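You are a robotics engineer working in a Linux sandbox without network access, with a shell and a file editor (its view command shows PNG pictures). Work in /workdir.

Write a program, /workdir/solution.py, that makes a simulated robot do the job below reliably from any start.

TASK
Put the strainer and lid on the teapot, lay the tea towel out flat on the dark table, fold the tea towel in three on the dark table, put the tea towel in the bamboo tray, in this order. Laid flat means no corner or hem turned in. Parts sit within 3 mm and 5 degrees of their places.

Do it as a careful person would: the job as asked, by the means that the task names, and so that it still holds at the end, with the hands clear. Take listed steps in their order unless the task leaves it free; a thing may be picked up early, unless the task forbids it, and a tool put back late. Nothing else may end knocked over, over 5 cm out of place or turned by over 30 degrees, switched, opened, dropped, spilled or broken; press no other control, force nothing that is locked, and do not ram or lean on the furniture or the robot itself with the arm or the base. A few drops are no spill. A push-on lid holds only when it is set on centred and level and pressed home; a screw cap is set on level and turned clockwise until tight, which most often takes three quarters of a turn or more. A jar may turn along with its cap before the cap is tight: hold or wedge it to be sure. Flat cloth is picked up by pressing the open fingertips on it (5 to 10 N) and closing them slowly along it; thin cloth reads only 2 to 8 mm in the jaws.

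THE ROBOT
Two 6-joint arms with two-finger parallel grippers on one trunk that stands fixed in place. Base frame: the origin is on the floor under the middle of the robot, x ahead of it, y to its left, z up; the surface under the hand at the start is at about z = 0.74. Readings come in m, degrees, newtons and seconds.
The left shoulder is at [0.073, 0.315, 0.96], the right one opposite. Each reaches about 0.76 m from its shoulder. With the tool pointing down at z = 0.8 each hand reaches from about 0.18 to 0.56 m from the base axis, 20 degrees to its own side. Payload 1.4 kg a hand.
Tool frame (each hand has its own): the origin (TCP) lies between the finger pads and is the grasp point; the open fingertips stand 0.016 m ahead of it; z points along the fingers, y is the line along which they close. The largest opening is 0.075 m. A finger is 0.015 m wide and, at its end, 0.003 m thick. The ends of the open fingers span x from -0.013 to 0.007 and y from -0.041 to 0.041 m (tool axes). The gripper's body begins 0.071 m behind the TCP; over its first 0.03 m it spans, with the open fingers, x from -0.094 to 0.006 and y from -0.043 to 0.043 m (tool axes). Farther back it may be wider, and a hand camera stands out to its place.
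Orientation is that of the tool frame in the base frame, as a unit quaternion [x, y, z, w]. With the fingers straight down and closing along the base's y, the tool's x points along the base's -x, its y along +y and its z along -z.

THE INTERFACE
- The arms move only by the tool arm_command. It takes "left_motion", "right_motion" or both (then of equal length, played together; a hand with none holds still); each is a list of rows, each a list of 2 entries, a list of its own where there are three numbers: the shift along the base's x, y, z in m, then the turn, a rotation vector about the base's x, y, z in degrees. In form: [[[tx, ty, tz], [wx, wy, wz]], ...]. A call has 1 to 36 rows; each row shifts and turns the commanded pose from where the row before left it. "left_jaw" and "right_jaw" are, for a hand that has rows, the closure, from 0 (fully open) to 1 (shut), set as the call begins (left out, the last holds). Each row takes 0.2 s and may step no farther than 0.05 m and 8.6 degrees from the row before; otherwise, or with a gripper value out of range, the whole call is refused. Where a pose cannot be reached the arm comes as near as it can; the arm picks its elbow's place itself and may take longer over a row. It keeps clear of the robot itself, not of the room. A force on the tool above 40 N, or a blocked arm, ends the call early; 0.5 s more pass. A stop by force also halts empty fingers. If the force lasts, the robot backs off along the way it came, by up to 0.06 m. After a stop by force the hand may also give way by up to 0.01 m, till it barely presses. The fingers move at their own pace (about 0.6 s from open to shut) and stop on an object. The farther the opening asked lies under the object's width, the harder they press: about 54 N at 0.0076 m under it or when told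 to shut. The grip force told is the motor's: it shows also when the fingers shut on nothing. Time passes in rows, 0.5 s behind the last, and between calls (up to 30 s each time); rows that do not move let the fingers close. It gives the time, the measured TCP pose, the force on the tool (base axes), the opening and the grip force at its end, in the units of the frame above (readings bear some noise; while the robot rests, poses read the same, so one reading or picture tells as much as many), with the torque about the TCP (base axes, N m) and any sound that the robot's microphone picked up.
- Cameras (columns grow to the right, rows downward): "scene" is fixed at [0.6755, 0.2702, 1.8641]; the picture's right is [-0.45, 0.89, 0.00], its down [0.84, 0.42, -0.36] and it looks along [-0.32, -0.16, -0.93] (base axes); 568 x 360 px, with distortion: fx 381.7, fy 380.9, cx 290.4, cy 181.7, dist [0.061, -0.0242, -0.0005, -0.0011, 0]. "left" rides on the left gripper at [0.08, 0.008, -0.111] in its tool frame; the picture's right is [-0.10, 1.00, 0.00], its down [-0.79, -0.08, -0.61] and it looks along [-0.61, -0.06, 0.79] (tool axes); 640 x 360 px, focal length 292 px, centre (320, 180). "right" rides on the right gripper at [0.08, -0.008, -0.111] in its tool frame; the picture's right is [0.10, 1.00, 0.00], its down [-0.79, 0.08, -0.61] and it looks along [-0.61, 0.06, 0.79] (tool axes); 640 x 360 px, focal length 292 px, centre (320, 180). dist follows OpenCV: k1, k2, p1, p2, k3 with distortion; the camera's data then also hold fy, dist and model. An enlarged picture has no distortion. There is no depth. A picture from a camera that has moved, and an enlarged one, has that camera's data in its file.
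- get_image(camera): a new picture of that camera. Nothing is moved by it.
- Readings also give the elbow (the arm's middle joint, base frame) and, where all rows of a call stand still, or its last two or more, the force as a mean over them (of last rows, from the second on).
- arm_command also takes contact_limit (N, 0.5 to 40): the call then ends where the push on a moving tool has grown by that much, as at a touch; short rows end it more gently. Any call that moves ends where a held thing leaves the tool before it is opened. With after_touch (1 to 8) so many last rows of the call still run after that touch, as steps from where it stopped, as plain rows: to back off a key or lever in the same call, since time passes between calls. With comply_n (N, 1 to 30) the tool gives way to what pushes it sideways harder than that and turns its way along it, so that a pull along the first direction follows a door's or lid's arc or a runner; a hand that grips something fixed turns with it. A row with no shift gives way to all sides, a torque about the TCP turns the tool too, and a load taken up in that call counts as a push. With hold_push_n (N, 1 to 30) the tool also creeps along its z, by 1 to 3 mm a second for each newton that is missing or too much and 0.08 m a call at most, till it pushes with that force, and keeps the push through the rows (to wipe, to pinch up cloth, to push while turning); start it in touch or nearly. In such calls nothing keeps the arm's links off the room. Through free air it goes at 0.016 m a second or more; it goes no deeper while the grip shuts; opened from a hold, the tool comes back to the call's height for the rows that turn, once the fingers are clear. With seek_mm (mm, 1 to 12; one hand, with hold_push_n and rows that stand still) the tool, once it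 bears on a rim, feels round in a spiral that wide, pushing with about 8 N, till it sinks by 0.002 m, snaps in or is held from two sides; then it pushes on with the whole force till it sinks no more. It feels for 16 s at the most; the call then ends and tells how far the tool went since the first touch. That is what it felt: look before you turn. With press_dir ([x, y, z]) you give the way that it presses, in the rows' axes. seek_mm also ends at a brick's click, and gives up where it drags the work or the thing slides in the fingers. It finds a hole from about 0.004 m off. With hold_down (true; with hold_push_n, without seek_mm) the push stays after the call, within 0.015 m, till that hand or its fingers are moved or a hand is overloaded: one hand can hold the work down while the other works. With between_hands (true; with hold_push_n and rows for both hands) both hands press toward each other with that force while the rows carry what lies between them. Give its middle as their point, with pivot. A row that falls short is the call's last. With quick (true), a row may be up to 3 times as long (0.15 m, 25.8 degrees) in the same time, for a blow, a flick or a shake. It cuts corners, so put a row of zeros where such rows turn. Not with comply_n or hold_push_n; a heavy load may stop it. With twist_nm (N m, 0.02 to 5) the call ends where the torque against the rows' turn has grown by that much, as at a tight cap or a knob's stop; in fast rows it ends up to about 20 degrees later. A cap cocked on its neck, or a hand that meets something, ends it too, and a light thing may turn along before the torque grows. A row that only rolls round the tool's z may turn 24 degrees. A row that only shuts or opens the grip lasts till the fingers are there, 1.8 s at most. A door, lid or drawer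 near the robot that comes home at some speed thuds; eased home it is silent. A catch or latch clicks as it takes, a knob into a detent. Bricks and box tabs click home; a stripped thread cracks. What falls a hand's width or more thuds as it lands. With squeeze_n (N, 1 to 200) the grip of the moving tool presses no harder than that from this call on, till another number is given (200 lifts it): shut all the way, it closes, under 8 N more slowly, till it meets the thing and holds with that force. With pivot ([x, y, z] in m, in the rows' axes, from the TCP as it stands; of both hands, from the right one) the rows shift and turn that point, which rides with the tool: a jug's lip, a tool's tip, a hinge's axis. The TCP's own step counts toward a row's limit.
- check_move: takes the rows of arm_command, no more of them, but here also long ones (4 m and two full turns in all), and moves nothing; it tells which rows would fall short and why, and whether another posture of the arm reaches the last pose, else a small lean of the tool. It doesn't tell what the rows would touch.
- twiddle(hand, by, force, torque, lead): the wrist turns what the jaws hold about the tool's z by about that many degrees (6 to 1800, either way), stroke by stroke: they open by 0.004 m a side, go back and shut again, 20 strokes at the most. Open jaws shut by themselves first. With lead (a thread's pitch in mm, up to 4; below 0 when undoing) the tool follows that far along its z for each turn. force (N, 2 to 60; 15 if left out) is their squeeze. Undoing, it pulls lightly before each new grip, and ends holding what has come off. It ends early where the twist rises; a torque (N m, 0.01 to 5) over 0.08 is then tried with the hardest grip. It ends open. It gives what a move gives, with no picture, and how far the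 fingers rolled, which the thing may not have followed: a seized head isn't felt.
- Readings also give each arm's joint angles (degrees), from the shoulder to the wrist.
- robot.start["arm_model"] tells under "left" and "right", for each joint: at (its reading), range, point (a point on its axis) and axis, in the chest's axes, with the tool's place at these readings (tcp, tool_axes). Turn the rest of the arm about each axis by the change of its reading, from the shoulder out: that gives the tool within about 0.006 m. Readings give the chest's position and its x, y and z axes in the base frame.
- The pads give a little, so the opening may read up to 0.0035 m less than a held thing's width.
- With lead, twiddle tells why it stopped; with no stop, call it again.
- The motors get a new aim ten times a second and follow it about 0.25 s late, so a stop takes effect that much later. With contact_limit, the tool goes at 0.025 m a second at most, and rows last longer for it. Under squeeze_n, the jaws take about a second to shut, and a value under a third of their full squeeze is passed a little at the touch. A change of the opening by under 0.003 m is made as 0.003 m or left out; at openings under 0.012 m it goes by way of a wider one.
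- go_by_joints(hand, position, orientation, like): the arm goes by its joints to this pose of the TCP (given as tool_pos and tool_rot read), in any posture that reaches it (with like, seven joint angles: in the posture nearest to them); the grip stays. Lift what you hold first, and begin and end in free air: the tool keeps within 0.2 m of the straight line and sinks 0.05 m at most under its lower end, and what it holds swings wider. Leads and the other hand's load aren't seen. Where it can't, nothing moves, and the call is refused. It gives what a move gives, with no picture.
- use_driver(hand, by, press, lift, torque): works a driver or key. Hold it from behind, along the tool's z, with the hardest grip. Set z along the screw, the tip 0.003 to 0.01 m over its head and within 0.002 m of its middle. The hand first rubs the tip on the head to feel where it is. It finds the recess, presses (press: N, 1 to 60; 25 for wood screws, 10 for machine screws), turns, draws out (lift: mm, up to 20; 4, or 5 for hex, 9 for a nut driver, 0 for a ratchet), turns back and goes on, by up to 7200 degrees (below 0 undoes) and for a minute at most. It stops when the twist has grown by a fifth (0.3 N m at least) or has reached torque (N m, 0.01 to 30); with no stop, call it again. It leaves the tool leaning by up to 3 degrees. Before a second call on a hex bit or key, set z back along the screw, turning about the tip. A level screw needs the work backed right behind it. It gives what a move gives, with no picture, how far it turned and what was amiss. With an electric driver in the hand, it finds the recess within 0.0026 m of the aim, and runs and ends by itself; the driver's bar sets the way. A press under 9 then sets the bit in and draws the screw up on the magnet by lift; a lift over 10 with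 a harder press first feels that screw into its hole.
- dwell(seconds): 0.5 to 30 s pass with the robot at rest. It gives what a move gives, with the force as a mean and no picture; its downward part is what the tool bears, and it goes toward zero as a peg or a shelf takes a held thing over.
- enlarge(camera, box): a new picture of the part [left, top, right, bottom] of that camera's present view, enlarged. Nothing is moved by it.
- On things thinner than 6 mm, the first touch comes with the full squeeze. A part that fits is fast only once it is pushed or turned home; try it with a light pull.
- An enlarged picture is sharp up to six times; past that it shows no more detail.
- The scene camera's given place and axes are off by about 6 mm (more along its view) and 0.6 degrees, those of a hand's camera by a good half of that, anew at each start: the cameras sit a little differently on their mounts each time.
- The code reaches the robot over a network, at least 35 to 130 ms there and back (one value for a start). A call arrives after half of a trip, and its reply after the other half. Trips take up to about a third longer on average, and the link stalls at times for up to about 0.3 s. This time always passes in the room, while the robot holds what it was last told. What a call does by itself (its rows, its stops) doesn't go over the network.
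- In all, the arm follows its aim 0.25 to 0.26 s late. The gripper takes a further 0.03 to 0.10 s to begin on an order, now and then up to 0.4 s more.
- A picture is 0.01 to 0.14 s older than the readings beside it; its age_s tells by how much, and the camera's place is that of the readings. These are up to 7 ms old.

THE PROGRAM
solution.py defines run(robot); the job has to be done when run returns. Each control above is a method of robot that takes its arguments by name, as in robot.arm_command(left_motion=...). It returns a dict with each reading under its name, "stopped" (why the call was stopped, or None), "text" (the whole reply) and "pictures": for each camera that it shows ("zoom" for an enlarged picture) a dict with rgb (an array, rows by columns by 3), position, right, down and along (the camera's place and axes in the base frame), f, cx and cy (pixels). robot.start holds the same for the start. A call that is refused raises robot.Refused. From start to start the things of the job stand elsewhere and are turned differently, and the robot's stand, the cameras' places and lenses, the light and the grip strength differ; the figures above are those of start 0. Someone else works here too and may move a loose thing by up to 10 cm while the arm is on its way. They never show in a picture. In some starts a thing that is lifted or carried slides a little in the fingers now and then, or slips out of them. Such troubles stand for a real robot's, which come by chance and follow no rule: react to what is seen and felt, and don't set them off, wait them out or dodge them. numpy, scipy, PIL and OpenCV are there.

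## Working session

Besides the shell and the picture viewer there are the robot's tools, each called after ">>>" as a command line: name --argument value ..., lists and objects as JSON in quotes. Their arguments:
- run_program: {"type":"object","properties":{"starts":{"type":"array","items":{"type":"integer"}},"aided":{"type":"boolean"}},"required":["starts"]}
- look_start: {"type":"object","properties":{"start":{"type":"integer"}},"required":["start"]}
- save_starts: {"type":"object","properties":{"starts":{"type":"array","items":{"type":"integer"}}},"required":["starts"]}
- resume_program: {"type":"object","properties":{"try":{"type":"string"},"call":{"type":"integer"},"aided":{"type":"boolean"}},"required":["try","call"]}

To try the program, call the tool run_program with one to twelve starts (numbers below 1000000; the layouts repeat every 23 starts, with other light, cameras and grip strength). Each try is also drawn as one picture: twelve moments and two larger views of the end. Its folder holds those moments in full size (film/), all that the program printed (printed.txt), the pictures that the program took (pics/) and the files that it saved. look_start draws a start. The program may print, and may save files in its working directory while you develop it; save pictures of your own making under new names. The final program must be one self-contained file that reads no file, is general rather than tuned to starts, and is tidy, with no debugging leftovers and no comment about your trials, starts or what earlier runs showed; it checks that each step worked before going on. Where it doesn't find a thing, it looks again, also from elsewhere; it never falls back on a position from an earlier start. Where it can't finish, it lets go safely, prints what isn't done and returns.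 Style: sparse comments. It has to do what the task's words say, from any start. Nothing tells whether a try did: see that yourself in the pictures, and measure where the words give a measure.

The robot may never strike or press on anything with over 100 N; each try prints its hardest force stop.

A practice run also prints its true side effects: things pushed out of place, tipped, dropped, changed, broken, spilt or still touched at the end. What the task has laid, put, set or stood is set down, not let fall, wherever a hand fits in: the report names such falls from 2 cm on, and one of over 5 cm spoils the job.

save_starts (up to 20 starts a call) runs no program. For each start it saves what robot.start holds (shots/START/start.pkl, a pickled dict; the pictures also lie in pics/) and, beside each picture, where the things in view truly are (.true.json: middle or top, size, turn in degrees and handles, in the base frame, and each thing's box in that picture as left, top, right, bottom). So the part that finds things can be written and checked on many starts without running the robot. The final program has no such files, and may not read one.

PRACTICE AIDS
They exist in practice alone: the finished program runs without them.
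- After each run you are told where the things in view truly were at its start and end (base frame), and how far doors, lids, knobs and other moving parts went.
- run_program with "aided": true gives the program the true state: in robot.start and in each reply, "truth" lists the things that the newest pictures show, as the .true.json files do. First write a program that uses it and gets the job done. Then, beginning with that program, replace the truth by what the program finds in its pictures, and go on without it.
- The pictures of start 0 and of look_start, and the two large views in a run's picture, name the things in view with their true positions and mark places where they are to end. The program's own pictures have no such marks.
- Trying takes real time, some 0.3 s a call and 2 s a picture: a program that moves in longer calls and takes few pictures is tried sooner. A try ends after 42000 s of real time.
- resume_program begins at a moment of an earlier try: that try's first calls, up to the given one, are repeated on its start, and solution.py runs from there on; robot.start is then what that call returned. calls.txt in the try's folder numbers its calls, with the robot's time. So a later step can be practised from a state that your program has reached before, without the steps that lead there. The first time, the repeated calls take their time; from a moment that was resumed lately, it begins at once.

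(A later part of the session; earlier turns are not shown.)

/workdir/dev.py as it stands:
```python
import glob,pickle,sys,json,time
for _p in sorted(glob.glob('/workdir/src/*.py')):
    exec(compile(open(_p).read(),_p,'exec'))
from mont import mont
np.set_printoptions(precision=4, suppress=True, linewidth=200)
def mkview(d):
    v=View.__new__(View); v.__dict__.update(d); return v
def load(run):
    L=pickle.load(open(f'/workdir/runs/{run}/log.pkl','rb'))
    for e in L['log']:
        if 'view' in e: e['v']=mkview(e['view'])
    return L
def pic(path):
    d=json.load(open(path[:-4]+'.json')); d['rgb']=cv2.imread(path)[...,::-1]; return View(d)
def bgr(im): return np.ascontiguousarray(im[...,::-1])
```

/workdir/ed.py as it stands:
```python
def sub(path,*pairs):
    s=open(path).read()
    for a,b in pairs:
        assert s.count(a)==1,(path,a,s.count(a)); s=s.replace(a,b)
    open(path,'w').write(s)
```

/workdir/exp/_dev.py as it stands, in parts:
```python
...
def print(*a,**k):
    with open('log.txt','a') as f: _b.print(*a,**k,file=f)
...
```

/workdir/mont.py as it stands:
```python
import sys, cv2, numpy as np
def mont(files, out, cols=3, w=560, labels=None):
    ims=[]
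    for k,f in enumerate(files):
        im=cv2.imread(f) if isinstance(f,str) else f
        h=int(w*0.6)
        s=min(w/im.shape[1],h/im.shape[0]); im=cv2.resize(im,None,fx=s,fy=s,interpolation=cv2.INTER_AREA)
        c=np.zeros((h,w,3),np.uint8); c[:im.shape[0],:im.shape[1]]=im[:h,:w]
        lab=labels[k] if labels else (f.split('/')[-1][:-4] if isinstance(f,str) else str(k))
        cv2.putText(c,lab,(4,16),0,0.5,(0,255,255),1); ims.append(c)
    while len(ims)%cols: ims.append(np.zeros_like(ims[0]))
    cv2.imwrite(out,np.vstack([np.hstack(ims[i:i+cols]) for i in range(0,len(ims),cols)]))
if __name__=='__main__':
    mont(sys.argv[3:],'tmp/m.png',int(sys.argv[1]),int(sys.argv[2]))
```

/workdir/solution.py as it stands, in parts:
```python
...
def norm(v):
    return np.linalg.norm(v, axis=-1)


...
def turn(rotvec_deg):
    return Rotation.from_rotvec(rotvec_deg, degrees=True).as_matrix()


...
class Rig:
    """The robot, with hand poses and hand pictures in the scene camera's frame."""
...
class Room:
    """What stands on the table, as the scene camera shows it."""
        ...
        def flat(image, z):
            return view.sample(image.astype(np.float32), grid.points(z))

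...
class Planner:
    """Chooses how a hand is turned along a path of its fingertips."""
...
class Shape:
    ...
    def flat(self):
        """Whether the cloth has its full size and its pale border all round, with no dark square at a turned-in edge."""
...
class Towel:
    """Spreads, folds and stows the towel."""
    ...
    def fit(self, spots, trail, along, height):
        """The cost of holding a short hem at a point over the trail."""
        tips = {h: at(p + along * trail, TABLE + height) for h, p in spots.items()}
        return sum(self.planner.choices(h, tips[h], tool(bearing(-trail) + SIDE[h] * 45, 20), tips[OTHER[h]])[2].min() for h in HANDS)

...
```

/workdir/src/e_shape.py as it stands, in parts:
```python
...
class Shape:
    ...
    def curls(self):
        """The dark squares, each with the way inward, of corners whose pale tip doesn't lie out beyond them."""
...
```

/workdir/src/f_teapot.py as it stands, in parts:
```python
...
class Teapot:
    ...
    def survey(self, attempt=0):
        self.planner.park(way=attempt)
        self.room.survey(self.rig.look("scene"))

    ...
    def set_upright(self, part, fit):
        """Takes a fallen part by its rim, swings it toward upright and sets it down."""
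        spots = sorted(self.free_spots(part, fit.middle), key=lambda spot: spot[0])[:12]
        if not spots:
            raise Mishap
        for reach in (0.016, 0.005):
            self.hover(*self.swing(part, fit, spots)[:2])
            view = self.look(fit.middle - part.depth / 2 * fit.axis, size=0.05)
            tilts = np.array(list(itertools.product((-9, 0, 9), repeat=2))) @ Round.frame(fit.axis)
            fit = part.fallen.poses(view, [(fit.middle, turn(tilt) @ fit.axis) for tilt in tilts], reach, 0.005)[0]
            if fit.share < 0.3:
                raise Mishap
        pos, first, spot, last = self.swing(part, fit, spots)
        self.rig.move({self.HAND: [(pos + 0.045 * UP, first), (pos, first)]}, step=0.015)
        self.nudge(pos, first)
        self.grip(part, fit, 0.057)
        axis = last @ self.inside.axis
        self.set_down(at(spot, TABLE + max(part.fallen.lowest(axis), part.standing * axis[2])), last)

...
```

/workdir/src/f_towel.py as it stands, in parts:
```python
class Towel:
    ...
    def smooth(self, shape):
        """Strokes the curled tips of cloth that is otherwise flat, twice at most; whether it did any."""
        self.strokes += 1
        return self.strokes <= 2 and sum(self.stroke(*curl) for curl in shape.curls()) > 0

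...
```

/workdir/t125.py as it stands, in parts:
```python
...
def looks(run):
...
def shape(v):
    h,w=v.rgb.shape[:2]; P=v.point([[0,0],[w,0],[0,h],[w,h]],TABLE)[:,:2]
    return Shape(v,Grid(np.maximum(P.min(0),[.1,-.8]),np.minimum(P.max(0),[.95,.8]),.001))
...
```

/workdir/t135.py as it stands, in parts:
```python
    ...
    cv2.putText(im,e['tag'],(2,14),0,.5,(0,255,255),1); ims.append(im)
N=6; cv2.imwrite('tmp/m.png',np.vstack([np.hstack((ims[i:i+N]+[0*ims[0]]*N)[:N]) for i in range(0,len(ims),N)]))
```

```bash
cd /workdir; diff -r tmp/src_final2 src; grep -E "MISHAP|move_aside|set_upright|put_down|locate|TEA put" runs/096_start495/log.txt runs/096_start497/log.txt runs/096_start502/log.txt | cut -c1-210
```

```text
diff -r tmp/src_final2/d_room.py src/d_room.py
170a171,181
>     def blade(self, hand, spots, way):
>         """A turn for wiping over places with the shut fingers, broadside on if that can be; and its cost."""
>         out = bearing(spots[-1] - self.rig.arms[hand].base)
>         angles = np.array(list(itertools.product((-30, -15, 0, 15, 30), range(0, 61, 6), range(-180, 180, 15))))
>         rots = np.array([tool(out + side, lean) @ turn([0, 0, spin]) for side, lean, spin in angles])
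>         cost = (angles[:, 1] / 45) ** 2 + 2 * (1 - abs(rots[:, :2, 0] @ left_of(way)))
>         for spot, z in ((spots[0], 0.06), (spots[0], 0), (spots[-1], 0)):
>             q, strain = self.strain(hand, at(spot, TABLE + z), rots)
>             cost = cost + 2 * strain + (q[:, 5] / 300) ** 2
>         return rots[cost.argmin()], cost.min()
> 
diff -r tmp/src_final2/e_shape.py src/e_shape.py
180a181,191
>     def curls(self):
>         """The dark squares, each with the way inward, of corners whose pale tip doesn't lie out beyond them."""
>         dark = self.grid.place(np.argwhere((self.dye > 0.8) & self.mask))
>         for p, inward in self.frame():
>             near = dark[norm(dark - p - 0.03 * inward) < 0.04]
>             if len(near) > 20:
>                 first = near[np.argsort(near @ inward)[10]]
>                 square = near[norm(near - first - 0.008 * inward) < 0.02].mean(0)
>                 if ((square - self.outline[norm(self.outline - square) < 0.05]) @ inward).max(initial=0) < 0.0215:
>                     yield square, inward
> 
diff -r tmp/src_final2/f_teapot.py src/f_teapot.py
261a262,274
>     def draw_in(self, rot):
>         """Carries a part that was taken near the table's edge inward, low over a free way, before it is raised."""
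>         room, here = self.room, self.rig.tip(self.HAND)
>         if room.on_table(here) > 0.09:
>             return
>         shifts = [at(r * heading(a), 0.022) for r in (0.04, 0.07, 0.1, 0.14) for a in range(0, 360, 10)]
>         shifts = [by for by in shifts if room.on_table(here + by) > room.on_table(here) + 0.025
>                   and all(room.free(p) >= min(0.045, room.on_table(p)) for p in np.linspace(here + 0.02 * unit(by), here + by, 7))
>                   and self.costs(here + by, 0.07, rot) < self.costs(here, 0.07, rot) + 0.7]
>         if shifts:
>             by = max(shifts, key=lambda by: min(room.on_table(here + by), 0.14) - 0.2 * norm(by))
>             self.rig.send({self.HAND: [(by * UP, 0 * UP)] + [(at(by, 0) / 5, 0 * UP)] * 5})
> 
268a282
>         self.draw_in(first)
diff -r tmp/src_final2/f_towel.py src/f_towel.py
20c20
<         self.stage = self.scoops = self.flaws = 0
---
>         self.stage = self.scoops = self.flaws = self.strokes = 0
410c410
<         self.flaws += shape.area > self.OPEN
---
>         self.flaws, self.strokes = self.flaws + (shape.area > self.OPEN), 0
415a416,450
>     def stroke(self, square, inward):
>         """Wipes a curled-up corner outward with shut fingers just clear of the cloth, and presses its tip down."""
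>         rig, room = self.rig, self.room
>         line = square - np.linspace(-0.012, 0.023, 6)[:, None] * inward
>         line = line[np.min([room.on_table(line), room.off_tray(line), room.off_things(line)], 0) > 0.014]
>         if len(line) < 4:
>             return False
>         hand = min(HANDS, key=lambda h: self.reach(h, square))
>         rot, cost = self.planner.blade(hand, line, inward)
>         edge = rot @ [-0.002, 0, TIP] - (0.008 * abs(rot[2, 0]) + 0.004 * abs(rot[2, 1])) * UP
> 
>         def pose(spot, z, force=0):
>             pos = at(spot, TABLE + z) - edge
>             return pos - rig.arms[hand].give(pos, rot, force * UP), rot
> 
>         def glide(spot, z, step):
>             stopped = rig.move({hand: [pose(spot, z)]}, step=step)
>             rig.settle([hand])
>             return stopped
> 
>         if cost > 12 or not self.planner.travel({hand: (at(line[0], self.HOVER), rot)}, jaws={hand: 0.95}):
>             return False
>         rig.sight(hand)
>         glide(line[0], 0.03, 0.04)
>         if not any(glide(spot, z, 0.007) for spot, z in zip(line, (0.011, 0.009, 0.008, 0.007, 0.007, 0.007))):
>             rig.move({hand: [pose(line[-1], -0.004, 4)]}, step=0.005)
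>             rig.settle([hand])
>         rig.shift({hand: 0.05 * UP})
>         return True
> 
>     def smooth(self, shape):
>         """Strokes the curled tips of cloth that is otherwise flat, twice at most; whether it did any."""
>         self.strokes += 1
>         return self.strokes <= 2 and sum(self.stroke(*curl) for curl in shape.curls()) > 0
> 
546a582,583
>                     if self.smooth(shape):
>                         continue
runs/096_start495/log.txt:   TEA put t 41.2 ('apot', [0.49, 0.407, 0.778], 0) ('iner', [0.489, 0.407, 0.796], 0) (' lid', [0.372, 0.233, 0.757], 0)
runs/096_start495/log.txt:   TEA put t 66.5 ('apot', [0.49, 0.407, 0.778], 0) ('iner', [0.49, 0.407, 0.796], 0) (' lid', [0.49, 0.408, 0.836], 0)
runs/096_start495/log.txt:   set_upright -> None t 84.4
runs/096_start495/log.txt:   locate -> Fit(share=np.float64(0.6766697762097117), middle=array([0.4777, 0.5139, 0.7452]), axis=array([ 0.0033, -0.0098,  0.9999])) t 87.1
runs/096_start495/log.txt:   TEA put t 106.6 ('apot', [0.49, 0.407, 0.778], 0) ('iner', [0.49, 0.406, 0.796], 0) (' lid', [0.49, 0.406, 0.836], 0)
runs/096_start495/log.txt:   locate -> Fit(share=np.float64(0.7266857709571103), middle=array([0.4802, 0.4027, 0.8246]), axis=array([ 0.0045, -0.0064,  1.    ])) t 110.4
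runs/096_start497/log.txt:   TEA put t 65.9 ('apot', [0.555, 0.221, 0.778], 0) ('iner', [0.555, 0.22, 0.796], 0) (' lid', [0.337, 0.241, 0.757], 0)
runs/096_start497/log.txt:   TEA put t 89.5 ('apot', [0.555, 0.221, 0.778], 0) ('iner', [0.555, 0.22, 0.796], 0) (' lid', [0.555, 0.22, 0.836], 0)
runs/096_start497/log.txt:   locate -> Fit(share=np.float64(0.6028500913484257), middle=array([0.5487, 0.2152, 0.8201]), axis=array([-0.0127, -0.0208,  0.9997])) t 94.2
runs/096_start502/log.txt:   TEA put t 44.6 ('apot', [0.418, 0.429, 0.778], 0) ('iner', [0.418, 0.43, 0.796], 0) (' lid', [0.207, 0.267, 0.757], 0)
runs/096_start502/log.txt:   move_aside -> Fit(share=1, middle=array([0.2698, 0.2737, 0.7515]), axis=array([0., 0., 1.])) t 62.4
runs/096_start502/log.txt:   TEA put t 62.4 ('apot', [0.418, 0.429, 0.778], 0) ('iner', [0.418, 0.43, 0.796], 0) (' lid', [0.266, 0.266, 0.757], 0)
runs/096_start502/log.txt:   TEA put t 91.1 ('apot', [0.418, 0.429, 0.778], 0) ('iner', [0.418, 0.43, 0.796], 0) (' lid', [0.419, 0.43, 0.836], 0)
runs/096_start502/log.txt:   locate -> Fit(share=np.float64(0.6429627466867237), middle=array([0.4212, 0.4362, 0.8235]), axis=array([-0.0261, -0.0268,  0.9993])) t 95.2
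```

```bash
cd /workdir; awk '/TEA put t 41.2/{f=1} f' runs/096_start495/log.txt | cut -c1-230 | sed -n 1,70p
```

```text
   TEA put t 41.2 ('apot', [0.49, 0.407, 0.778], 0) ('iner', [0.489, 0.407, 0.796], 0) (' lid', [0.372, 0.233, 0.757], 0)
      find LID [-1.1 -0.5 -0.3] [-0.   0.2] 0.85 
      find LID [ 0.2  0.1 -0.7] [0.2 0.2] 0.89 
    SHUT l z=0.761 F=4 lean=0 open=75 w=16.5 
   take -> None t 50.0
[before] t=50.0  | l: [0.363 0.228 0.76 ] F=[0. 0. 0.] w=16.5
[drawn] t=51.9  | l: [0.433 0.227 0.781] F=[-9.  0.  0.] w=16.5
      find LID [-0.3 -0.3  0.1] [1.1 0.5] 0.65 
      find FLANGE [-0.7  0.5  0.6] [-0.5  0.4] 0.76 
      find LID [-0.1  0.   0.3] [0.9 0.4] 0.65 
      find FLANGE [0.9 0.9 0.1] [0.2 0.2] 0.89 
      find LID [ 0.1  0.  -0.2] [-0.3  0.5] 0.67 
      find FLANGE [-0.5  0.5 -0.2] [-0.3  0.2] 0.82 
      find LID [-0. -0. -0.] [-0.3 -0.3] 0.65 
      find FLANGE [-0.1 -0.6  0.9] [-0.2  0.1] 0.9 
   align -> (array([0.4807, 0.4061, 0.8488]), array([0.4805, 0.4056, 0.8273])) t 58.9
      find LID [ 0.1  0.  -0.1] [-0.7 -0. ] 0.65 
      find BELLY [ 0.8 -0.1 -0.5] [-0.1 -0.4] 0.76 
      find LID [ 0.1 -0.1 -0.1] [-0.5 -0.4] 0.62 
      find BELLY [ 0.  -0.7 -0.1] [ 0.  -0.2] 0.75 
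      find LID [ 0.2  0.  -0.3] [0.1 0.2] 0.63 
      find BELLY [-0.3  0.7  0.1] [-0.1 -0.4] 0.75 
      find LID [-0.2  0.   0.3] [ 0.1 -0.1] 0.66 
      find BELLY [ 0.4 -1.   0. ] [-0.1 -0.2] 0.79 
   align -> (array([0.4817, 0.4054, 0.832 ]), array([0.4814, 0.4045, 0.8168])) t 63.8
   insert -> (array([0.4814, 0.4045, 0.8168]),) t 63.8
      find LID [-3.1  1.  -0.2] [-13.9   1.1] 0.63 
      find BELLY [-0.4  0.   0.6] [-0.2 -0.2] 0.77 
   check -> (Fit(share=np.float64(0.6259104328923915), middle=array([0.4783, 0.4055, 0.8306]), axis=array([-0.2433,  0.0184,  0.9698])), np.float64(0.009758352398669328)) t 66.5
   put_on -> (Fit(share=np.float64(0.6259104328923915), middle=array([0.4783, 0.4055, 0.8306]), axis=array([-0.2433,  0.0184,  0.9698])), np.float64(0.009758352398669328)) t 66.5
   TEA put t 66.5 ('apot', [0.49, 0.407, 0.778], 0) ('iner', [0.49, 0.407, 0.796], 0) (' lid', [0.49, 0.408, 0.836], 0)
   swing -> (array([ 0.09, -0.01, -1.  ]), array([0.4 , 0.48, 0.75]), array([-0.11, -0.13, -0.98])) t 66.5
      poses [(np.float64(0.58), array([0.482, 0.404, 0.829]), array([-0.02,  0.  ,  1.  ])), (np.float64(0.49), array([0.481, 0.404, 0.831]), array([-0.25,  0.04,  0.97]))]
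   swing -> (array([ 0.09, -0.01, -1.  ]), array([0.48, 0.52, 0.75]), array([ 0.07,  0.06, -1.  ])) t 68.4
      poses [(np.float64(0.59), array([0.482, 0.404, 0.828]), array([-0.02,  0.01,  1.  ])), (np.float64(0.58), array([0.482, 0.404, 0.828]), array([-0.02,  0.01,  1.  ]))]
   swing -> (array([ 0.08, -0.02, -1.  ]), array([0.48, 0.52, 0.75]), array([ 0.07,  0.06, -1.  ])) t 71.3
    SHUT l z=0.818 F=0 lean=5 open=74 w=57.0 
   set_down -> None t 84.4
   TEA down t 84.4 ('apot', [0.49, 0.407, 0.778], 0) ('iner', [0.489, 0.407, 0.796], 0) (' lid', [0.489, 0.518, 0.757], 0)
   set_upright -> None t 84.4
   survey -> None t 87.1
     {'lid': array([0.4798, 0.5126, 0.775 ])} [0.4827 0.4015]
   TEA survey t 87.1 ('apot', [0.49, 0.407, 0.778], 0) ('iner', [0.489, 0.407, 0.796], 0) (' lid', [0.489, 0.518, 0.757], 0)
      poses [(np.float64(0.68), array([0.478, 0.514, 0.745]), array([ 0.  , -0.01,  1.  ])), (np.float64(0.41), array([0.478, 0.514, 0.746]), array([-0.37,  0.48, -0.8 ]))]
   locate -> Fit(share=np.float64(0.6766697762097117), middle=array([0.4777, 0.5139, 0.7452]), axis=array([ 0.0033, -0.0098,  0.9999])) t 87.1
      find LID [ 0.5 -2.2  6.1] [0.1 0. ] 0.87 
      find LID [ 0.5 -0.1 -0.2] [ 0.1 -0.1] 0.86 
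      find LID [-1.   1.2 -0.7] [0.1 0.1] 0.87 
    SHUT l z=0.763 F=1 lean=10 open=75 w=17.0 
   take -> None t 98.2
[before] t=98.2  | l: [0.477 0.512 0.76 ] F=[-1. -0. -0.] w=17.0
[drawn] t=98.2  | l: [0.477 0.512 0.76 ] F=[-1. -0. -0.] w=17.0
      find LID [ 0.  -0.8  1. ] [0.5 0.3] 0.72 
      find FLANGE [-3.  -0.9 -0.6] [-0.3  0.1] 0.73 
      find LID [-0.  -0.   0.1] [-0.4 -0. ] 0.73 
      find FLANGE [ 0.5  0.3 -0.2] [-0.1 -0.1] 0.72 
   align -> (array([0.48  , 0.4001, 0.8483]), array([0.4801, 0.4009, 0.8252])) t 102.0
      find LID [ 0.1  0.  -0.2] [-0.4 -0.2] 0.74 
      find BELLY [ 0.8 -0.2  0.2] [ 0.2 -0. ] 0.92 
   align -> (array([0.4811, 0.4002, 0.8306]), array([0.4809, 0.4007, 0.8155])) t 104.1
   insert -> (array([0.4809, 0.4007, 0.8155]),) t 104.1
      find LID [-0.5  0.2  0.9] [0.1 0.1] 0.8 
      find BELLY [-0.3  0.8  0.7] [ 0.3 -0. ] 0.89 
   check -> (Fit(share=np.float64(0.8011412536909933), middle=array([0.4805, 0.4009, 0.8303]), axis=array([0.0025, 0.002 , 1.    ])), np.float64(0.0006418049443503862)) t 106.6
   put_on -> (Fit(share=np.float64(0.8011412536909933), middle=array([0.4805, 0.4009, 0.8303]), axis=array([0.0025, 0.002 , 1.    ])), np.float64(0.0006418049443503862)) t 106.6
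   TEA put t 106.6 ('apot', [0.49, 0.407, 0.778], 0) ('iner', [0.49, 0.406, 0.796], 0) (' lid', [0.49, 0.406, 0.836], 0)
   survey -> None t 110.4
     {} [0.4827 0.4012]
   TEA survey t 110.4 ('apot', [0.49, 0.407, 0.778], 0) ('iner', [0.49, 0.406, 0.796], 0) (' lid', [0.49, 0.406, 0.836], 0)
      poses [(np.float64(0.73), array([0.48 , 0.403, 0.825]), array([ 0.  , -0.01,  1.  ])), (np.float64(0.73), array([0.48 , 0.403, 0.825]), array([ 0.  , -0.01,  1.  ]))]
```

```bash
cd /workdir; python3 - <<'E'
from dev import *
L=load('096_start495'); ims=[]
for e in L['log']:
    print(e['tag'],e['t'],end='; ')
    if e['t']>58:
        im=cv2.resize(bgr(e['v'].rgb),(480,290)); cv2.putText(im,f"{e['tag']} {e['t']}",(2,16),0,.6,(0,255,255),1); ims.append(im)
ims=ims[:9]; N=3; cv2.imwrite('tmp/m.png',np.vstack([np.hstack((ims[i:i+N]+[0*ims[0]]*N)[:N]) for i in range(0,len(ims),N)]))
E
```

```text
LID 54.1; LID 60.2; LID 61.4; LID 62.6; poses 68.4; poses 71.3; poses 87.1; poses 110.4; poses 110.4; 
```

View /workdir/tmp/m.png

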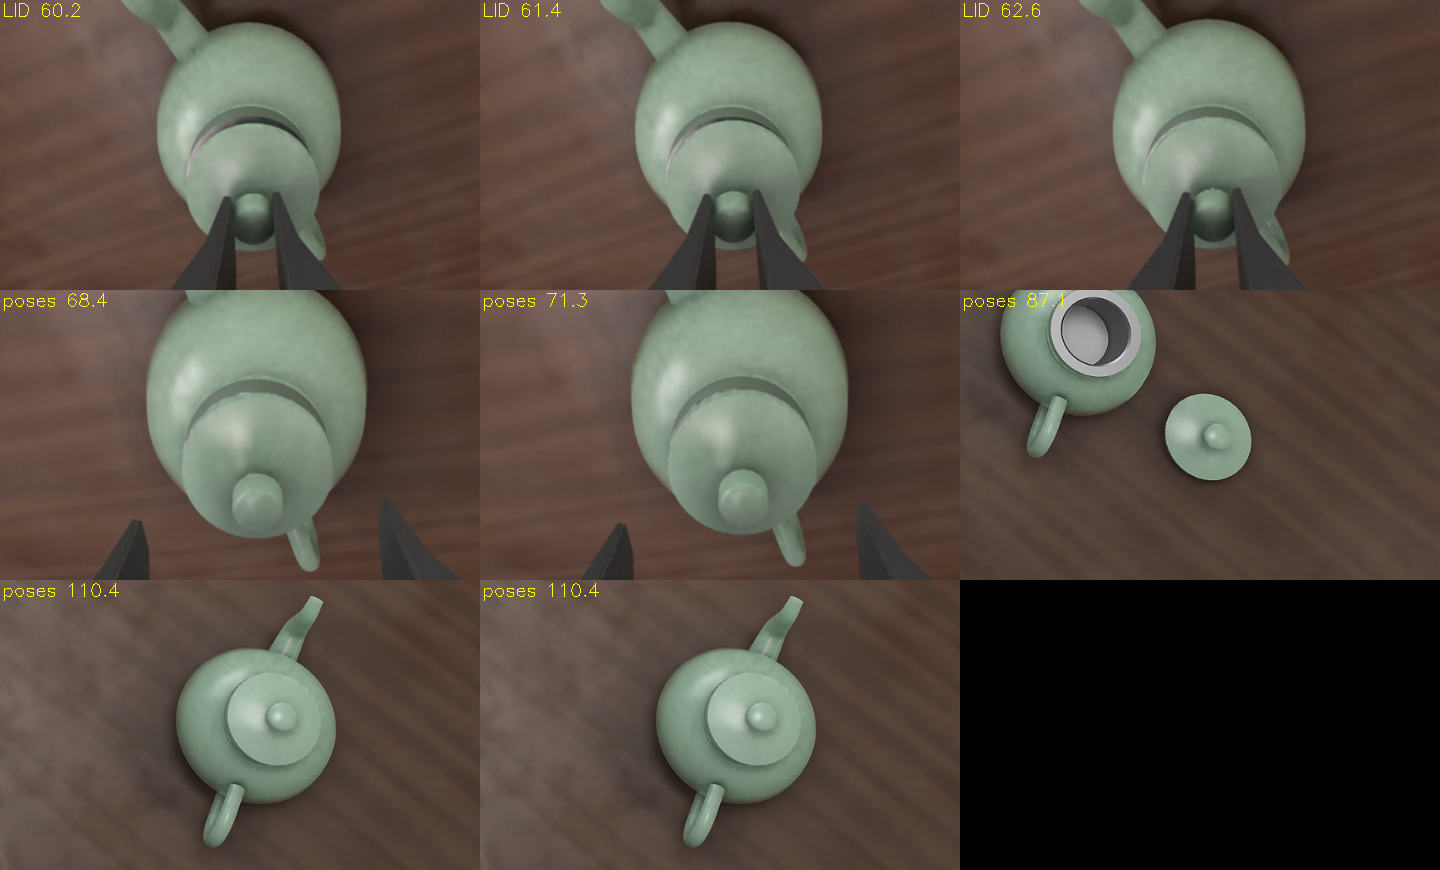

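```bash
cd /workdir; python3 - <<'E'
from ed import sub
sub('src/f_teapot.py',('''            if fit.share < 0.3:
                raise Mishap
        pos, first''','''            if fit.share < 0.3:
                raise Mishap
            if fit.axis[2] > 0.99:
                return fit
        pos, first'''),('''"""Takes a fallen part by its rim, swings it toward upright and sets it down."""''','''"""Takes a fallen part by its rim, swings it toward upright and sets it down; returns its pose if it proves to stand upright."""'''))
E
python3 build.py; rm -rf tmp/src_final3; cp -r src tmp/src_final3; cp solution.py tmp/solution_final3.py; grep -n "open(\|pickle\|truth\|print(" solution.py; python3 -m pyflakes solution.py 2>/dev/null | head
python3 - <<'E'
from t125 import *
st=pickle.load(open('shots/454/start.pkl','rb'))
class P: start=st
rig=Rig(P()); room=Room(); v=rig.first['scene'][0]; v.rgb=np.clip(v.rgb*rig.gains['scene']+.5,0,255).astype(np.uint8); room.survey(v); room.parts={}
T=Towel(rig,room,Planner(rig,room)); n=[0]
def send(rows,jaws=None,**o):
    n[0]+=1
    for h,r in rows.items():
        for t,w in r: assert norm(t)<=.05 and norm(w)<=8.6; rig.aim[h]=rig.aim[h][0]+t,turn(w)@rig.aim[h][1]
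        rig.latest[h]=rig.aim[h]
rig.send=send; rig.sight=lambda h:None
s=shape(dict(looks('runs/088_start454'))[132]); print(s.flat(),list(s.curls()),[T.smooth(s) for _ in range(3)],n)
E
```

```text
2137:        print("Done: the teapot is closed and the folded tea towel lies in the tray.")
2143:        print(f"Stopped: {str(reason) or 'a move went wrong'}. Not done:", "; ".join(undone + list(towel.STEPS[towel.stage:])))
True [(array([0.3796, 0.0052]), array([ 0.7336, -0.6796]))] [True, True, False] [20]
```

>>> run_program --starts '[461,462,463,464,465,466,467,468,469,470,471,472]'

```text
start 461: the program ran to its end; ended at 315 s after 213 calls; force stops 0; side effects: none; picture: runs/097_start461/film.png
truly, at the start (base frame, m): teapot middle [0.631, 0.135, 0.778], turned -13.0 degrees; tea strainer middle [0.478, 0.173, 0.77], turned -76.0 degrees; teapot lid middle [0.316, 0.149, 0.757], turned -171.0 degrees; tea towel middle [0.547, -0.109, 0.762], its own corners [[0.523, 0.007, 0.741], [0.498, -0.094, 0.741], [0.626, -0.219, 0.741], [0.519, -0.168, 0.767]], 17% lying open; dark table top [0.535, -0.1, 0.74], turned -90.0 degrees; towel tray top [0.46, -0.46, 0.746], turned -90.0 degrees; bamboo tray middle [0.46, -0.46, 0.751], turned -90.0 degrees
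truly, at the end (base frame, m): teapot middle [0.631, 0.135, 0.778], turned -13.0 degrees; tea strainer middle [0.633, 0.134, 0.796], turned -71.0 degrees; teapot lid middle [0.632, 0.134, 0.836], turned -135.0 degrees; tea towel middle [0.47, -0.457, 0.751], its own corners [[0.611, -0.508, 0.748], [0.323, -0.52, 0.747], [0.335, -0.384, 0.761], [0.624, -0.425, 0.75]], 36% lying open; dark table top [0.535, -0.1, 0.74], turned -90.0 degrees; towel tray top [0.46, -0.46, 0.746], turned -90.0 degrees; bamboo tray middle [0.46, -0.46, 0.751], turned -90.0 degrees
Done: the teapot is closed and the folded tea towel lies in the tray.

start 462: the program ran to its end; ended at 2625 s after 1310 calls; force stops 0; side effects: none; picture: runs/097_start462/film.png
truly, at the start (base frame, m): teapot middle [0.479, 0.326, 0.778], turned -41.0 degrees; tea strainer middle [0.296, 0.349, 0.77], turned 75.0 degrees; teapot lid middle [0.348, 0.034, 0.757], turned -171.0 degrees; tea towel middle [0.514, -0.111, 0.76], its own corners [[0.525, 0.004, 0.741], [0.471, -0.075, 0.741], [0.538, -0.246, 0.743], [0.532, -0.143, 0.782]], 21% lying open; dark table top [0.535, -0.05, 0.74], turned -90.0 degrees; towel tray top [0.46, -0.41, 0.746], turned -90.0 degrees; bamboo tray middle [0.46, -0.41, 0.751], turned -90.0 degrees
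truly, at the end (base frame, m): teapot middle [0.479, 0.326, 0.778], turned -41.0 degrees; tea strainer middle [0.479, 0.326, 0.796], turned 70.0 degrees; teapot lid middle [0.479, 0.326, 0.836], turned -122.0 degrees; tea towel middle [0.469, -0.397, 0.751], its own corners [[0.336, -0.457, 0.747], [0.628, -0.432, 0.754], [0.608, -0.343, 0.764], [0.323, -0.335, 0.763]], 34% lying open; dark table top [0.535, -0.05, 0.74], turned -90.0 degrees; towel tray top [0.461, -0.409, 0.746], turned -90.0 degrees; bamboo tray middle [0.461, -0.409, 0.751], turned -90.0 degrees
Done: the teapot is closed and the folded tea towel lies in the tray.

start 463: the program ran to its end; ended at 745 s after 431 calls; force stops 0; side effects: none; picture: runs/097_start463/film.png
truly, at the start (base frame, m): teapot middle [0.515, 0.146, 0.778], turned 26.0 degrees; tea strainer middle [0.33, 0.282, 0.77], turned -81.0 degrees; teapot lid middle [0.29, 0.1, 0.757], turned -6.0 degrees; tea towel middle [0.441, -0.167, 0.76], its own corners [[0.389, -0.057, 0.741], [0.378, -0.156, 0.741], [0.543, -0.269, 0.741], [0.427, -0.234, 0.755]], 18% lying open; dark table top [0.485, -0.1, 0.74], turned -90.0 degrees; towel tray top [0.41, -0.46, 0.746], turned -90.0 degrees; bamboo tray middle [0.41, -0.46, 0.751], turned -90.0 degrees
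truly, at the end (base frame, m): teapot middle [0.515, 0.146, 0.778], turned 26.0 degrees; tea strainer middle [0.515, 0.146, 0.796], turned -81.0 degrees; teapot lid middle [0.515, 0.146, 0.836], turned 13.0 degrees; tea towel middle [0.426, -0.45, 0.751], its own corners [[0.285, -0.389, 0.765], [0.576, -0.397, 0.763], [0.579, -0.506, 0.747], [0.283, -0.515, 0.747]], 33% lying open; dark table top [0.485, -0.1, 0.74], turned -90.0 degrees; towel tray top [0.411, -0.46, 0.746], turned -90.0 degrees; bamboo tray middle [0.411, -0.46, 0.751], turned -90.0 degrees
Done: the teapot is closed and the folded tea towel lies in the tray.

start 464: the program ran to its end; ended at 330 s after 207 calls; force stops 0; side effects: none; picture: runs/097_start464/film.png
truly, at the start (base frame, m): teapot middle [0.627, 0.152, 0.778], turned -147.0 degrees; tea strainer middle [0.264, 0.209, 0.77], turned -7.0 degrees; teapot lid middle [0.258, 0.448, 0.757], turned 89.0 degrees; tea towel middle [0.482, -0.056, 0.765], its own corners [[0.423, 0.041, 0.741], [0.407, -0.034, 0.741], [0.576, -0.152, 0.741], [0.44, -0.115, 0.756]], 18% lying open; towel tray top [0.41, -0.36, 0.746], turned -90.0 degrees; bamboo tray middle [0.41, -0.36, 0.751], turned -90.0 degrees
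truly, at the end (base frame, m): teapot middle [0.627, 0.152, 0.778], turned -147.0 degrees; tea strainer middle [0.626, 0.151, 0.796], turned 83.0 degrees; teapot lid middle [0.626, 0.152, 0.836], turned -47.0 degrees; tea towel middle [0.402, -0.371, 0.751], its own corners [[0.264, -0.297, 0.752], [0.552, -0.311, 0.747], [0.552, -0.416, 0.749], [0.263, -0.416, 0.747]], 34% lying open; dark table top [0.485, 0.0, 0.74], turned -90.0 degrees; towel tray top [0.41, -0.36, 0.746], turned -90.0 degrees; bamboo tray middle [0.41, -0.36, 0.751], turned -90.0 degrees
Done: the teapot is closed and the folded tea towel lies in the tray.

start 465: the program ran to its end; ended at 330 s after 181 calls; force stops 0; side effects: none; picture: runs/097_start465/film.png
truly, at the start (base frame, m): teapot middle [0.444, 0.345, 0.778], turned -73.0 degrees; tea strainer middle [0.366, 0.5, 0.77], turned -106.0 degrees; teapot lid middle [0.297, 0.207, 0.757], turned 71.0 degrees; tea towel middle [0.473, -0.055, 0.762], its own corners [[0.435, 0.053, 0.741], [0.428, -0.029, 0.741], [0.561, -0.152, 0.741], [0.434, -0.084, 0.772]], 19% lying open; dark table top [0.485, 0.0, 0.74], turned -90.0 degrees; towel tray top [0.41, -0.36, 0.746], turned -90.0 degrees; bamboo tray middle [0.41, -0.36, 0.751], turned -90.0 degrees
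truly, at the end (base frame, m): teapot middle [0.444, 0.345, 0.778], turned -73.0 degrees; tea strainer middle [0.359, 0.493, 0.767], turned -59.0 degrees; teapot lid middle [0.297, 0.207, 0.757], turned 71.0 degrees; tea towel middle [0.473, -0.055, 0.762], its own corners [[0.435, 0.053, 0.741], [0.428, -0.029, 0.741], [0.561, -0.152, 0.741], [0.434, -0.084, 0.772]], 19% lying open; dark table top [0.485, 0.0, 0.74], turned -90.0 degrees; towel tray top [0.41, -0.36, 0.746], turned -90.0 degrees; bamboo tray middle [0.41, -0.36, 0.751], turned -90.0 degrees
Stopped: the strainer could not be seated. Not done: put the strainer on the teapot; put the lid on the teapot; lay the tea towel out flat; fold the tea towel in three; put the tea towel in the tray

start 466: the program ran to its end; ended at 499 s after 284 calls; force stops 0; side effects: none; picture: runs/097_start466/film.png
truly, at the start (base frame, m): teapot middle [0.551, 0.25, 0.778], turned -115.0 degrees; tea strainer middle [0.41, 0.204, 0.77], turned -121.0 degrees; teapot lid middle [0.278, 0.028, 0.757], turned -2.0 degrees; tea towel middle [0.39, -0.185, 0.761], its own corners [[0.338, -0.085, 0.741], [0.353, -0.181, 0.741], [0.499, -0.245, 0.741], [0.372, -0.233, 0.783]], 18% lying open; dark table top [0.485, -0.1, 0.74], turned -90.0 degrees; towel tray top [0.41, -0.46, 0.746], turned -90.0 degrees; bamboo tray middle [0.41, -0.46, 0.751], turned -90.0 degrees
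truly, at the end (base frame, m): teapot middle [0.552, 0.249, 0.778], turned -117.0 degrees; tea strainer middle [0.55, 0.248, 0.796], turned -126.0 degrees; teapot lid middle [0.551, 0.248, 0.836], turned 26.0 degrees; tea towel middle [0.402, -0.466, 0.751], its own corners [[0.542, -0.394, 0.755], [0.25, -0.409, 0.761], [0.301, -0.518, 0.749], [0.547, -0.537, 0.747]], 32% lying open; dark table top [0.485, -0.1, 0.74], turned -90.0 degrees; towel tray top [0.41, -0.46, 0.746], turned -90.0 degrees; bamboo tray middle [0.41, -0.46, 0.751], turned -90.0 degrees
Done: the teapot is closed and the folded tea towel lies in the tray.

start 467: the program ran to its end; ended at 304 s after 186 calls; force stops 0; side effects: none; picture: runs/097_start467/film.png
truly, at the start (base frame, m): teapot middle [0.58, 0.322, 0.778], turned -98.0 degrees; tea strainer middle [0.404, 0.474, 0.77], turned 50.0 degrees; teapot lid middle [0.349, 0.188, 0.757], turned 42.0 degrees; tea towel middle [0.478, -0.124, 0.762], its own corners [[0.418, -0.014, 0.741], [0.454, -0.118, 0.741], [0.582, -0.204, 0.741], [0.447, -0.163, 0.783]], 20% lying open; dark table top [0.585, -0.05, 0.74], turned -90.0 degrees; towel tray top [0.51, -0.41, 0.746], turned -90.0 degrees
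truly, at the end (base frame, m): teapot middle [0.58, 0.322, 0.778], turned -98.0 degrees; tea strainer middle [0.579, 0.321, 0.796], turned 24.0 degrees; teapot lid middle [0.579, 0.322, 0.836], turned 62.0 degrees; tea towel middle [0.514, -0.4, 0.751], its own corners [[0.662, -0.469, 0.752], [0.375, -0.461, 0.747], [0.368, -0.343, 0.767], [0.657, -0.325, 0.757]], 33% lying open; dark table top [0.585, -0.05, 0.74], turned -90.0 degrees; towel tray top [0.51, -0.41, 0.746], turned -90.0 degrees; bamboo tray middle [0.51, -0.41, 0.751], turned -90.0 degrees
Done: the teapot is closed and the folded tea towel lies in the tray.

start 468: the program ran to its end; ended at 263 s after 171 calls; force stops 0; side effects: none; picture: runs/097_start468/film.png
truly, at the start (base frame, m): teapot middle [0.55, 0.223, 0.778], turned -118.0 degrees; tea strainer middle [0.384, 0.435, 0.77], turned -103.0 degrees; teapot lid middle [0.408, 0.158, 0.757], turned -26.0 degrees; tea towel middle [0.519, -0.048, 0.759], its own corners [[0.516, 0.071, 0.741], [0.477, -0.016, 0.741], [0.574, -0.187, 0.741], [0.536, -0.057, 0.785]], 19% lying open; dark table top [0.585, 0.0, 0.74], turned -90.0 degrees; towel tray top [0.51, -0.36, 0.746], turned -90.0 degrees; bamboo tray middle [0.51, -0.36, 0.751], turned -90.0 degrees
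truly, at the end (base frame, m): teapot middle [0.55, 0.223, 0.778], turned -118.0 degrees; tea strainer middle [0.55, 0.222, 0.796], turned -139.0 degrees; teapot lid middle [0.549, 0.223, 0.836], turned -12.0 degrees; tea towel middle [0.525, -0.352, 0.753], its own corners [[0.681, -0.368, 0.765], [0.392, -0.419, 0.747], [0.386, -0.295, 0.766], [0.665, -0.327, 0.755]], 34% lying open; dark table top [0.585, 0.0, 0.74], turned -90.0 degrees; towel tray top [0.51, -0.36, 0.746], turned -90.0 degrees; bamboo tray middle [0.51, -0.36, 0.751], turned -90.0 degrees
Done: the teapot is closed and the folded tea towel lies in the tray.

start 469: the program ran to its end; ended at 275 s after 175 calls; force stops 0; side effects: none; picture: runs/097_start469/film.png
truly, at the start (base frame, m): teapot middle [0.554, 0.345, 0.778], turned -81.0 degrees; tea strainer middle [0.321, 0.429, 0.77], turned -38.0 degrees; teapot lid middle [0.366, 0.245, 0.757], turned -143.0 degrees; tea towel middle [0.456, -0.076, 0.761], its own corners [[0.382, 0.016, 0.741], [0.395, -0.081, 0.741], [0.566, -0.156, 0.744], [0.476, -0.155, 0.765]], 19% lying open; dark table top [0.535, 0.0, 0.74], turned -90.0 degrees; towel tray top [0.46, -0.36, 0.746], turned -90.0 degrees; bamboo tray middle [0.46, -0.36, 0.751], turned -90.0 degrees
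truly, at the end (base frame, m): teapot middle [0.555, 0.345, 0.778], turned -81.0 degrees; tea strainer middle [0.555, 0.344, 0.796], turned -58.0 degrees; teapot lid middle [0.554, 0.344, 0.836], turned -128.0 degrees; tea towel middle [0.476, -0.338, 0.751], its own corners [[0.619, -0.411, 0.749], [0.327, -0.376, 0.747], [0.331, -0.264, 0.761], [0.613, -0.278, 0.781]], 35% lying open; dark table top [0.535, 0.0, 0.74], turned -90.0 degrees; towel tray top [0.46, -0.36, 0.746], turned -90.0 degrees; bamboo tray middle [0.46, -0.36, 0.751], turned -90.0 degrees
Done: the teapot is closed and the folded tea towel lies in the tray.

start 470: the program ran to its end; ended at 2363 s after 1271 calls; force stops 1, the hardest at 40 N; side effects: none; picture: runs/097_start470/film.png
truly, at the start (base frame, m): teapot middle [0.448, 0.303, 0.778], turned 40.0 degrees; tea strainer middle [0.249, 0.283, 0.77], turned -81.0 degrees; teapot lid middle [0.475, 0.137, 0.757], turned -64.0 degrees; tea towel middle [0.411, -0.105, 0.76], its own corners [[0.378, 0.016, 0.741], [0.353, -0.075, 0.741], [0.481, -0.228, 0.741], [0.377, -0.157, 0.77]], 19% lying open; dark table top [0.485, -0.1, 0.74], turned -90.0 degrees; towel tray top [0.41, -0.46, 0.746], turned -90.0 degrees
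truly, at the end (base frame, m): teapot middle [0.448, 0.303, 0.778], turned 40.0 degrees; tea strainer middle [0.447, 0.303, 0.796], turned -51.0 degrees; teapot lid middle [0.448, 0.304, 0.836], turned -30.0 degrees; tea towel middle [0.405, -0.467, 0.752], its own corners [[0.286, -0.515, 0.751], [0.553, -0.537, 0.751], [0.545, -0.394, 0.751], [0.265, -0.414, 0.75]], 34% lying open; dark table top [0.485, -0.1, 0.74], turned -90.0 degrees; towel tray top [0.411, -0.46, 0.746], turned -90.0 degrees; bamboo tray middle [0.411, -0.46, 0.751], turned -90.0 degrees
Done: the teapot is closed and the folded tea towel lies in the tray.

start 471: the program ran to its end; ended at 1046 s after 559 calls; force stops 0; side effects: none; picture: runs/097_start471/film.png
truly, at the start (base frame, m): teapot middle [0.397, 0.25, 0.778], turned 3.0 degrees; tea strainer middle [0.293, 0.459, 0.77], turned -3.0 degrees; teapot lid middle [0.384, 0.39, 0.757], turned -17.0 degrees; tea towel middle [0.471, 0.049, 0.76], its own corners [[0.47, 0.169, 0.741], [0.424, 0.092, 0.741], [0.519, -0.093, 0.741], [0.471, 0.025, 0.784]], 18% lying open; dark table top [0.535, 0.05, 0.74], turned -90.0 degrees; towel tray top [0.46, -0.31, 0.746], turned -90.0 degrees; bamboo tray middle [0.46, -0.31, 0.751], turned -90.0 degrees
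truly, at the end (base frame, m): teapot middle [0.397, 0.25, 0.778], turned 3.0 degrees; tea strainer middle [0.398, 0.249, 0.796], turned -44.0 degrees; teapot lid middle [0.397, 0.249, 0.836], turned -35.0 degrees; tea towel middle [0.476, -0.321, 0.754], its own corners [[0.34, -0.251, 0.762], [0.624, -0.289, 0.754], [0.629, -0.347, 0.751], [0.34, -0.388, 0.747]], 32% lying open; dark table top [0.535, 0.05, 0.74], turned -90.0 degrees; towel tray top [0.456, -0.316, 0.746], turned -91.0 degrees; bamboo tray middle [0.456, -0.316, 0.751], turned -91.0 degrees
Done: the teapot is closed and the folded tea towel lies in the tray.

start 472: the program ran to its end; ended at 3180 s after 1663 calls; force stops 4, the hardest at 40 N; side effects: none; picture: runs/097_start472/film.png
truly, at the start (base frame, m): teapot middle [0.49, 0.407, 0.778], turned 12.0 degrees; tea strainer middle [0.342, 0.327, 0.77], turned -11.0 degrees; teapot lid middle [0.372, 0.234, 0.757], turned -165.0 degrees; tea towel middle [0.615, 0.039, 0.761], its own corners [[0.574, 0.143, 0.741], [0.556, 0.051, 0.741], [0.708, -0.053, 0.743], [0.584, -0.028, 0.764]], 19% lying open; dark table top [0.585, 0.05, 0.74], turned -90.0 degrees; towel tray top [0.51, -0.31, 0.746], turned -90.0 degrees; bamboo tray middle [0.51, -0.31, 0.751], turned -90.0 degrees
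truly, at the end (base frame, m): teapot middle [0.49, 0.407, 0.778], turned 12.0 degrees; tea strainer middle [0.49, 0.407, 0.796], turned 0.0 degrees; teapot lid middle [0.49, 0.408, 0.836], turned -170.0 degrees; tea towel middle [0.536, -0.332, 0.751], its own corners [[0.386, -0.276, 0.764], [0.674, -0.269, 0.763], [0.695, -0.375, 0.758], [0.409, -0.414, 0.75]], 35% lying open; dark table top [0.585, 0.05, 0.74], turned -90.0 degrees; towel tray top [0.514, -0.338, 0.746], turned -87.0 degrees
Done: the teapot is closed and the folded tea towel lies in the tray.
```

```bash
cd /workdir; python3 t125.py 097 461 462 463 464 466 467 468 469 470 471 472
```

```text
461 206 0.419x0.299 sq0.98 th0.39 | 461 222 0.302x0.157 sq0.94 th0.37 | 461 242 0.304x0.154 sq0.94 th0.41 | 10 looks
462 1302 0.414x0.297 sq0.96 th0.39 | 462 1317 0.304x0.140 sq0.95 th0.38 | 462 1351 0.310x0.149 sq0.92 th0.43 | 68 looks
463 433 0.416x0.297 sq0.97 th0.36 | 463 448 0.308x0.150 sq0.90 th0.37 | 463 467 0.307x0.143 sq0.94 th0.41 | 25 looks
464 116 0.430x0.140 sq0.67 th-0.07 | 464 116 0.430x0.140 sq0.67 th-0.07 | 464 236 0.304x0.149 sq0.92 th0.43 | 11 looks
466 281 0.420x0.302 sq0.97 th0.37 | 466 300 0.306x0.142 sq0.96 th0.41 | 466 320 0.310x0.150 sq0.89 th0.46 | 14 looks
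467 179 0.419x0.304 sq0.97 th0.36 | 467 195 0.304x0.151 sq0.93 th0.34 | 467 216 0.305x0.150 sq0.90 th0.44 | 10 looks
468 161 0.427x0.302 sq0.96 th0.35 | 468 177 0.309x0.165 sq0.94 th0.36 | 468 198 0.311x0.147 sq0.93 th0.35 | 9 looks
469 144 0.419x0.296 sq0.96 th0.36 | 469 164 0.302x0.151 sq0.92 th0.42 | 469 201 0.301x0.147 sq0.93 th0.44 | 9 looks
470 1270 0.417x0.297 sq0.95 th0.39 | 470 1289 0.300x0.143 sq0.94 th0.43 | 470 1308 0.300x0.151 sq0.92 th0.42 | 76 looks
471 565 0.417x0.299 sq0.96 th0.34 | 471 580 0.304x0.151 sq0.96 th0.41 | 471 599 0.309x0.146 sq0.91 th0.40 | 32 looks
472 1672 0.417x0.299 sq0.97 th0.37 | 472 1687 0.303x0.141 sq0.95 th0.36 | 472 1706 0.310x0.149 sq0.91 th0.45 | 91 looks
```

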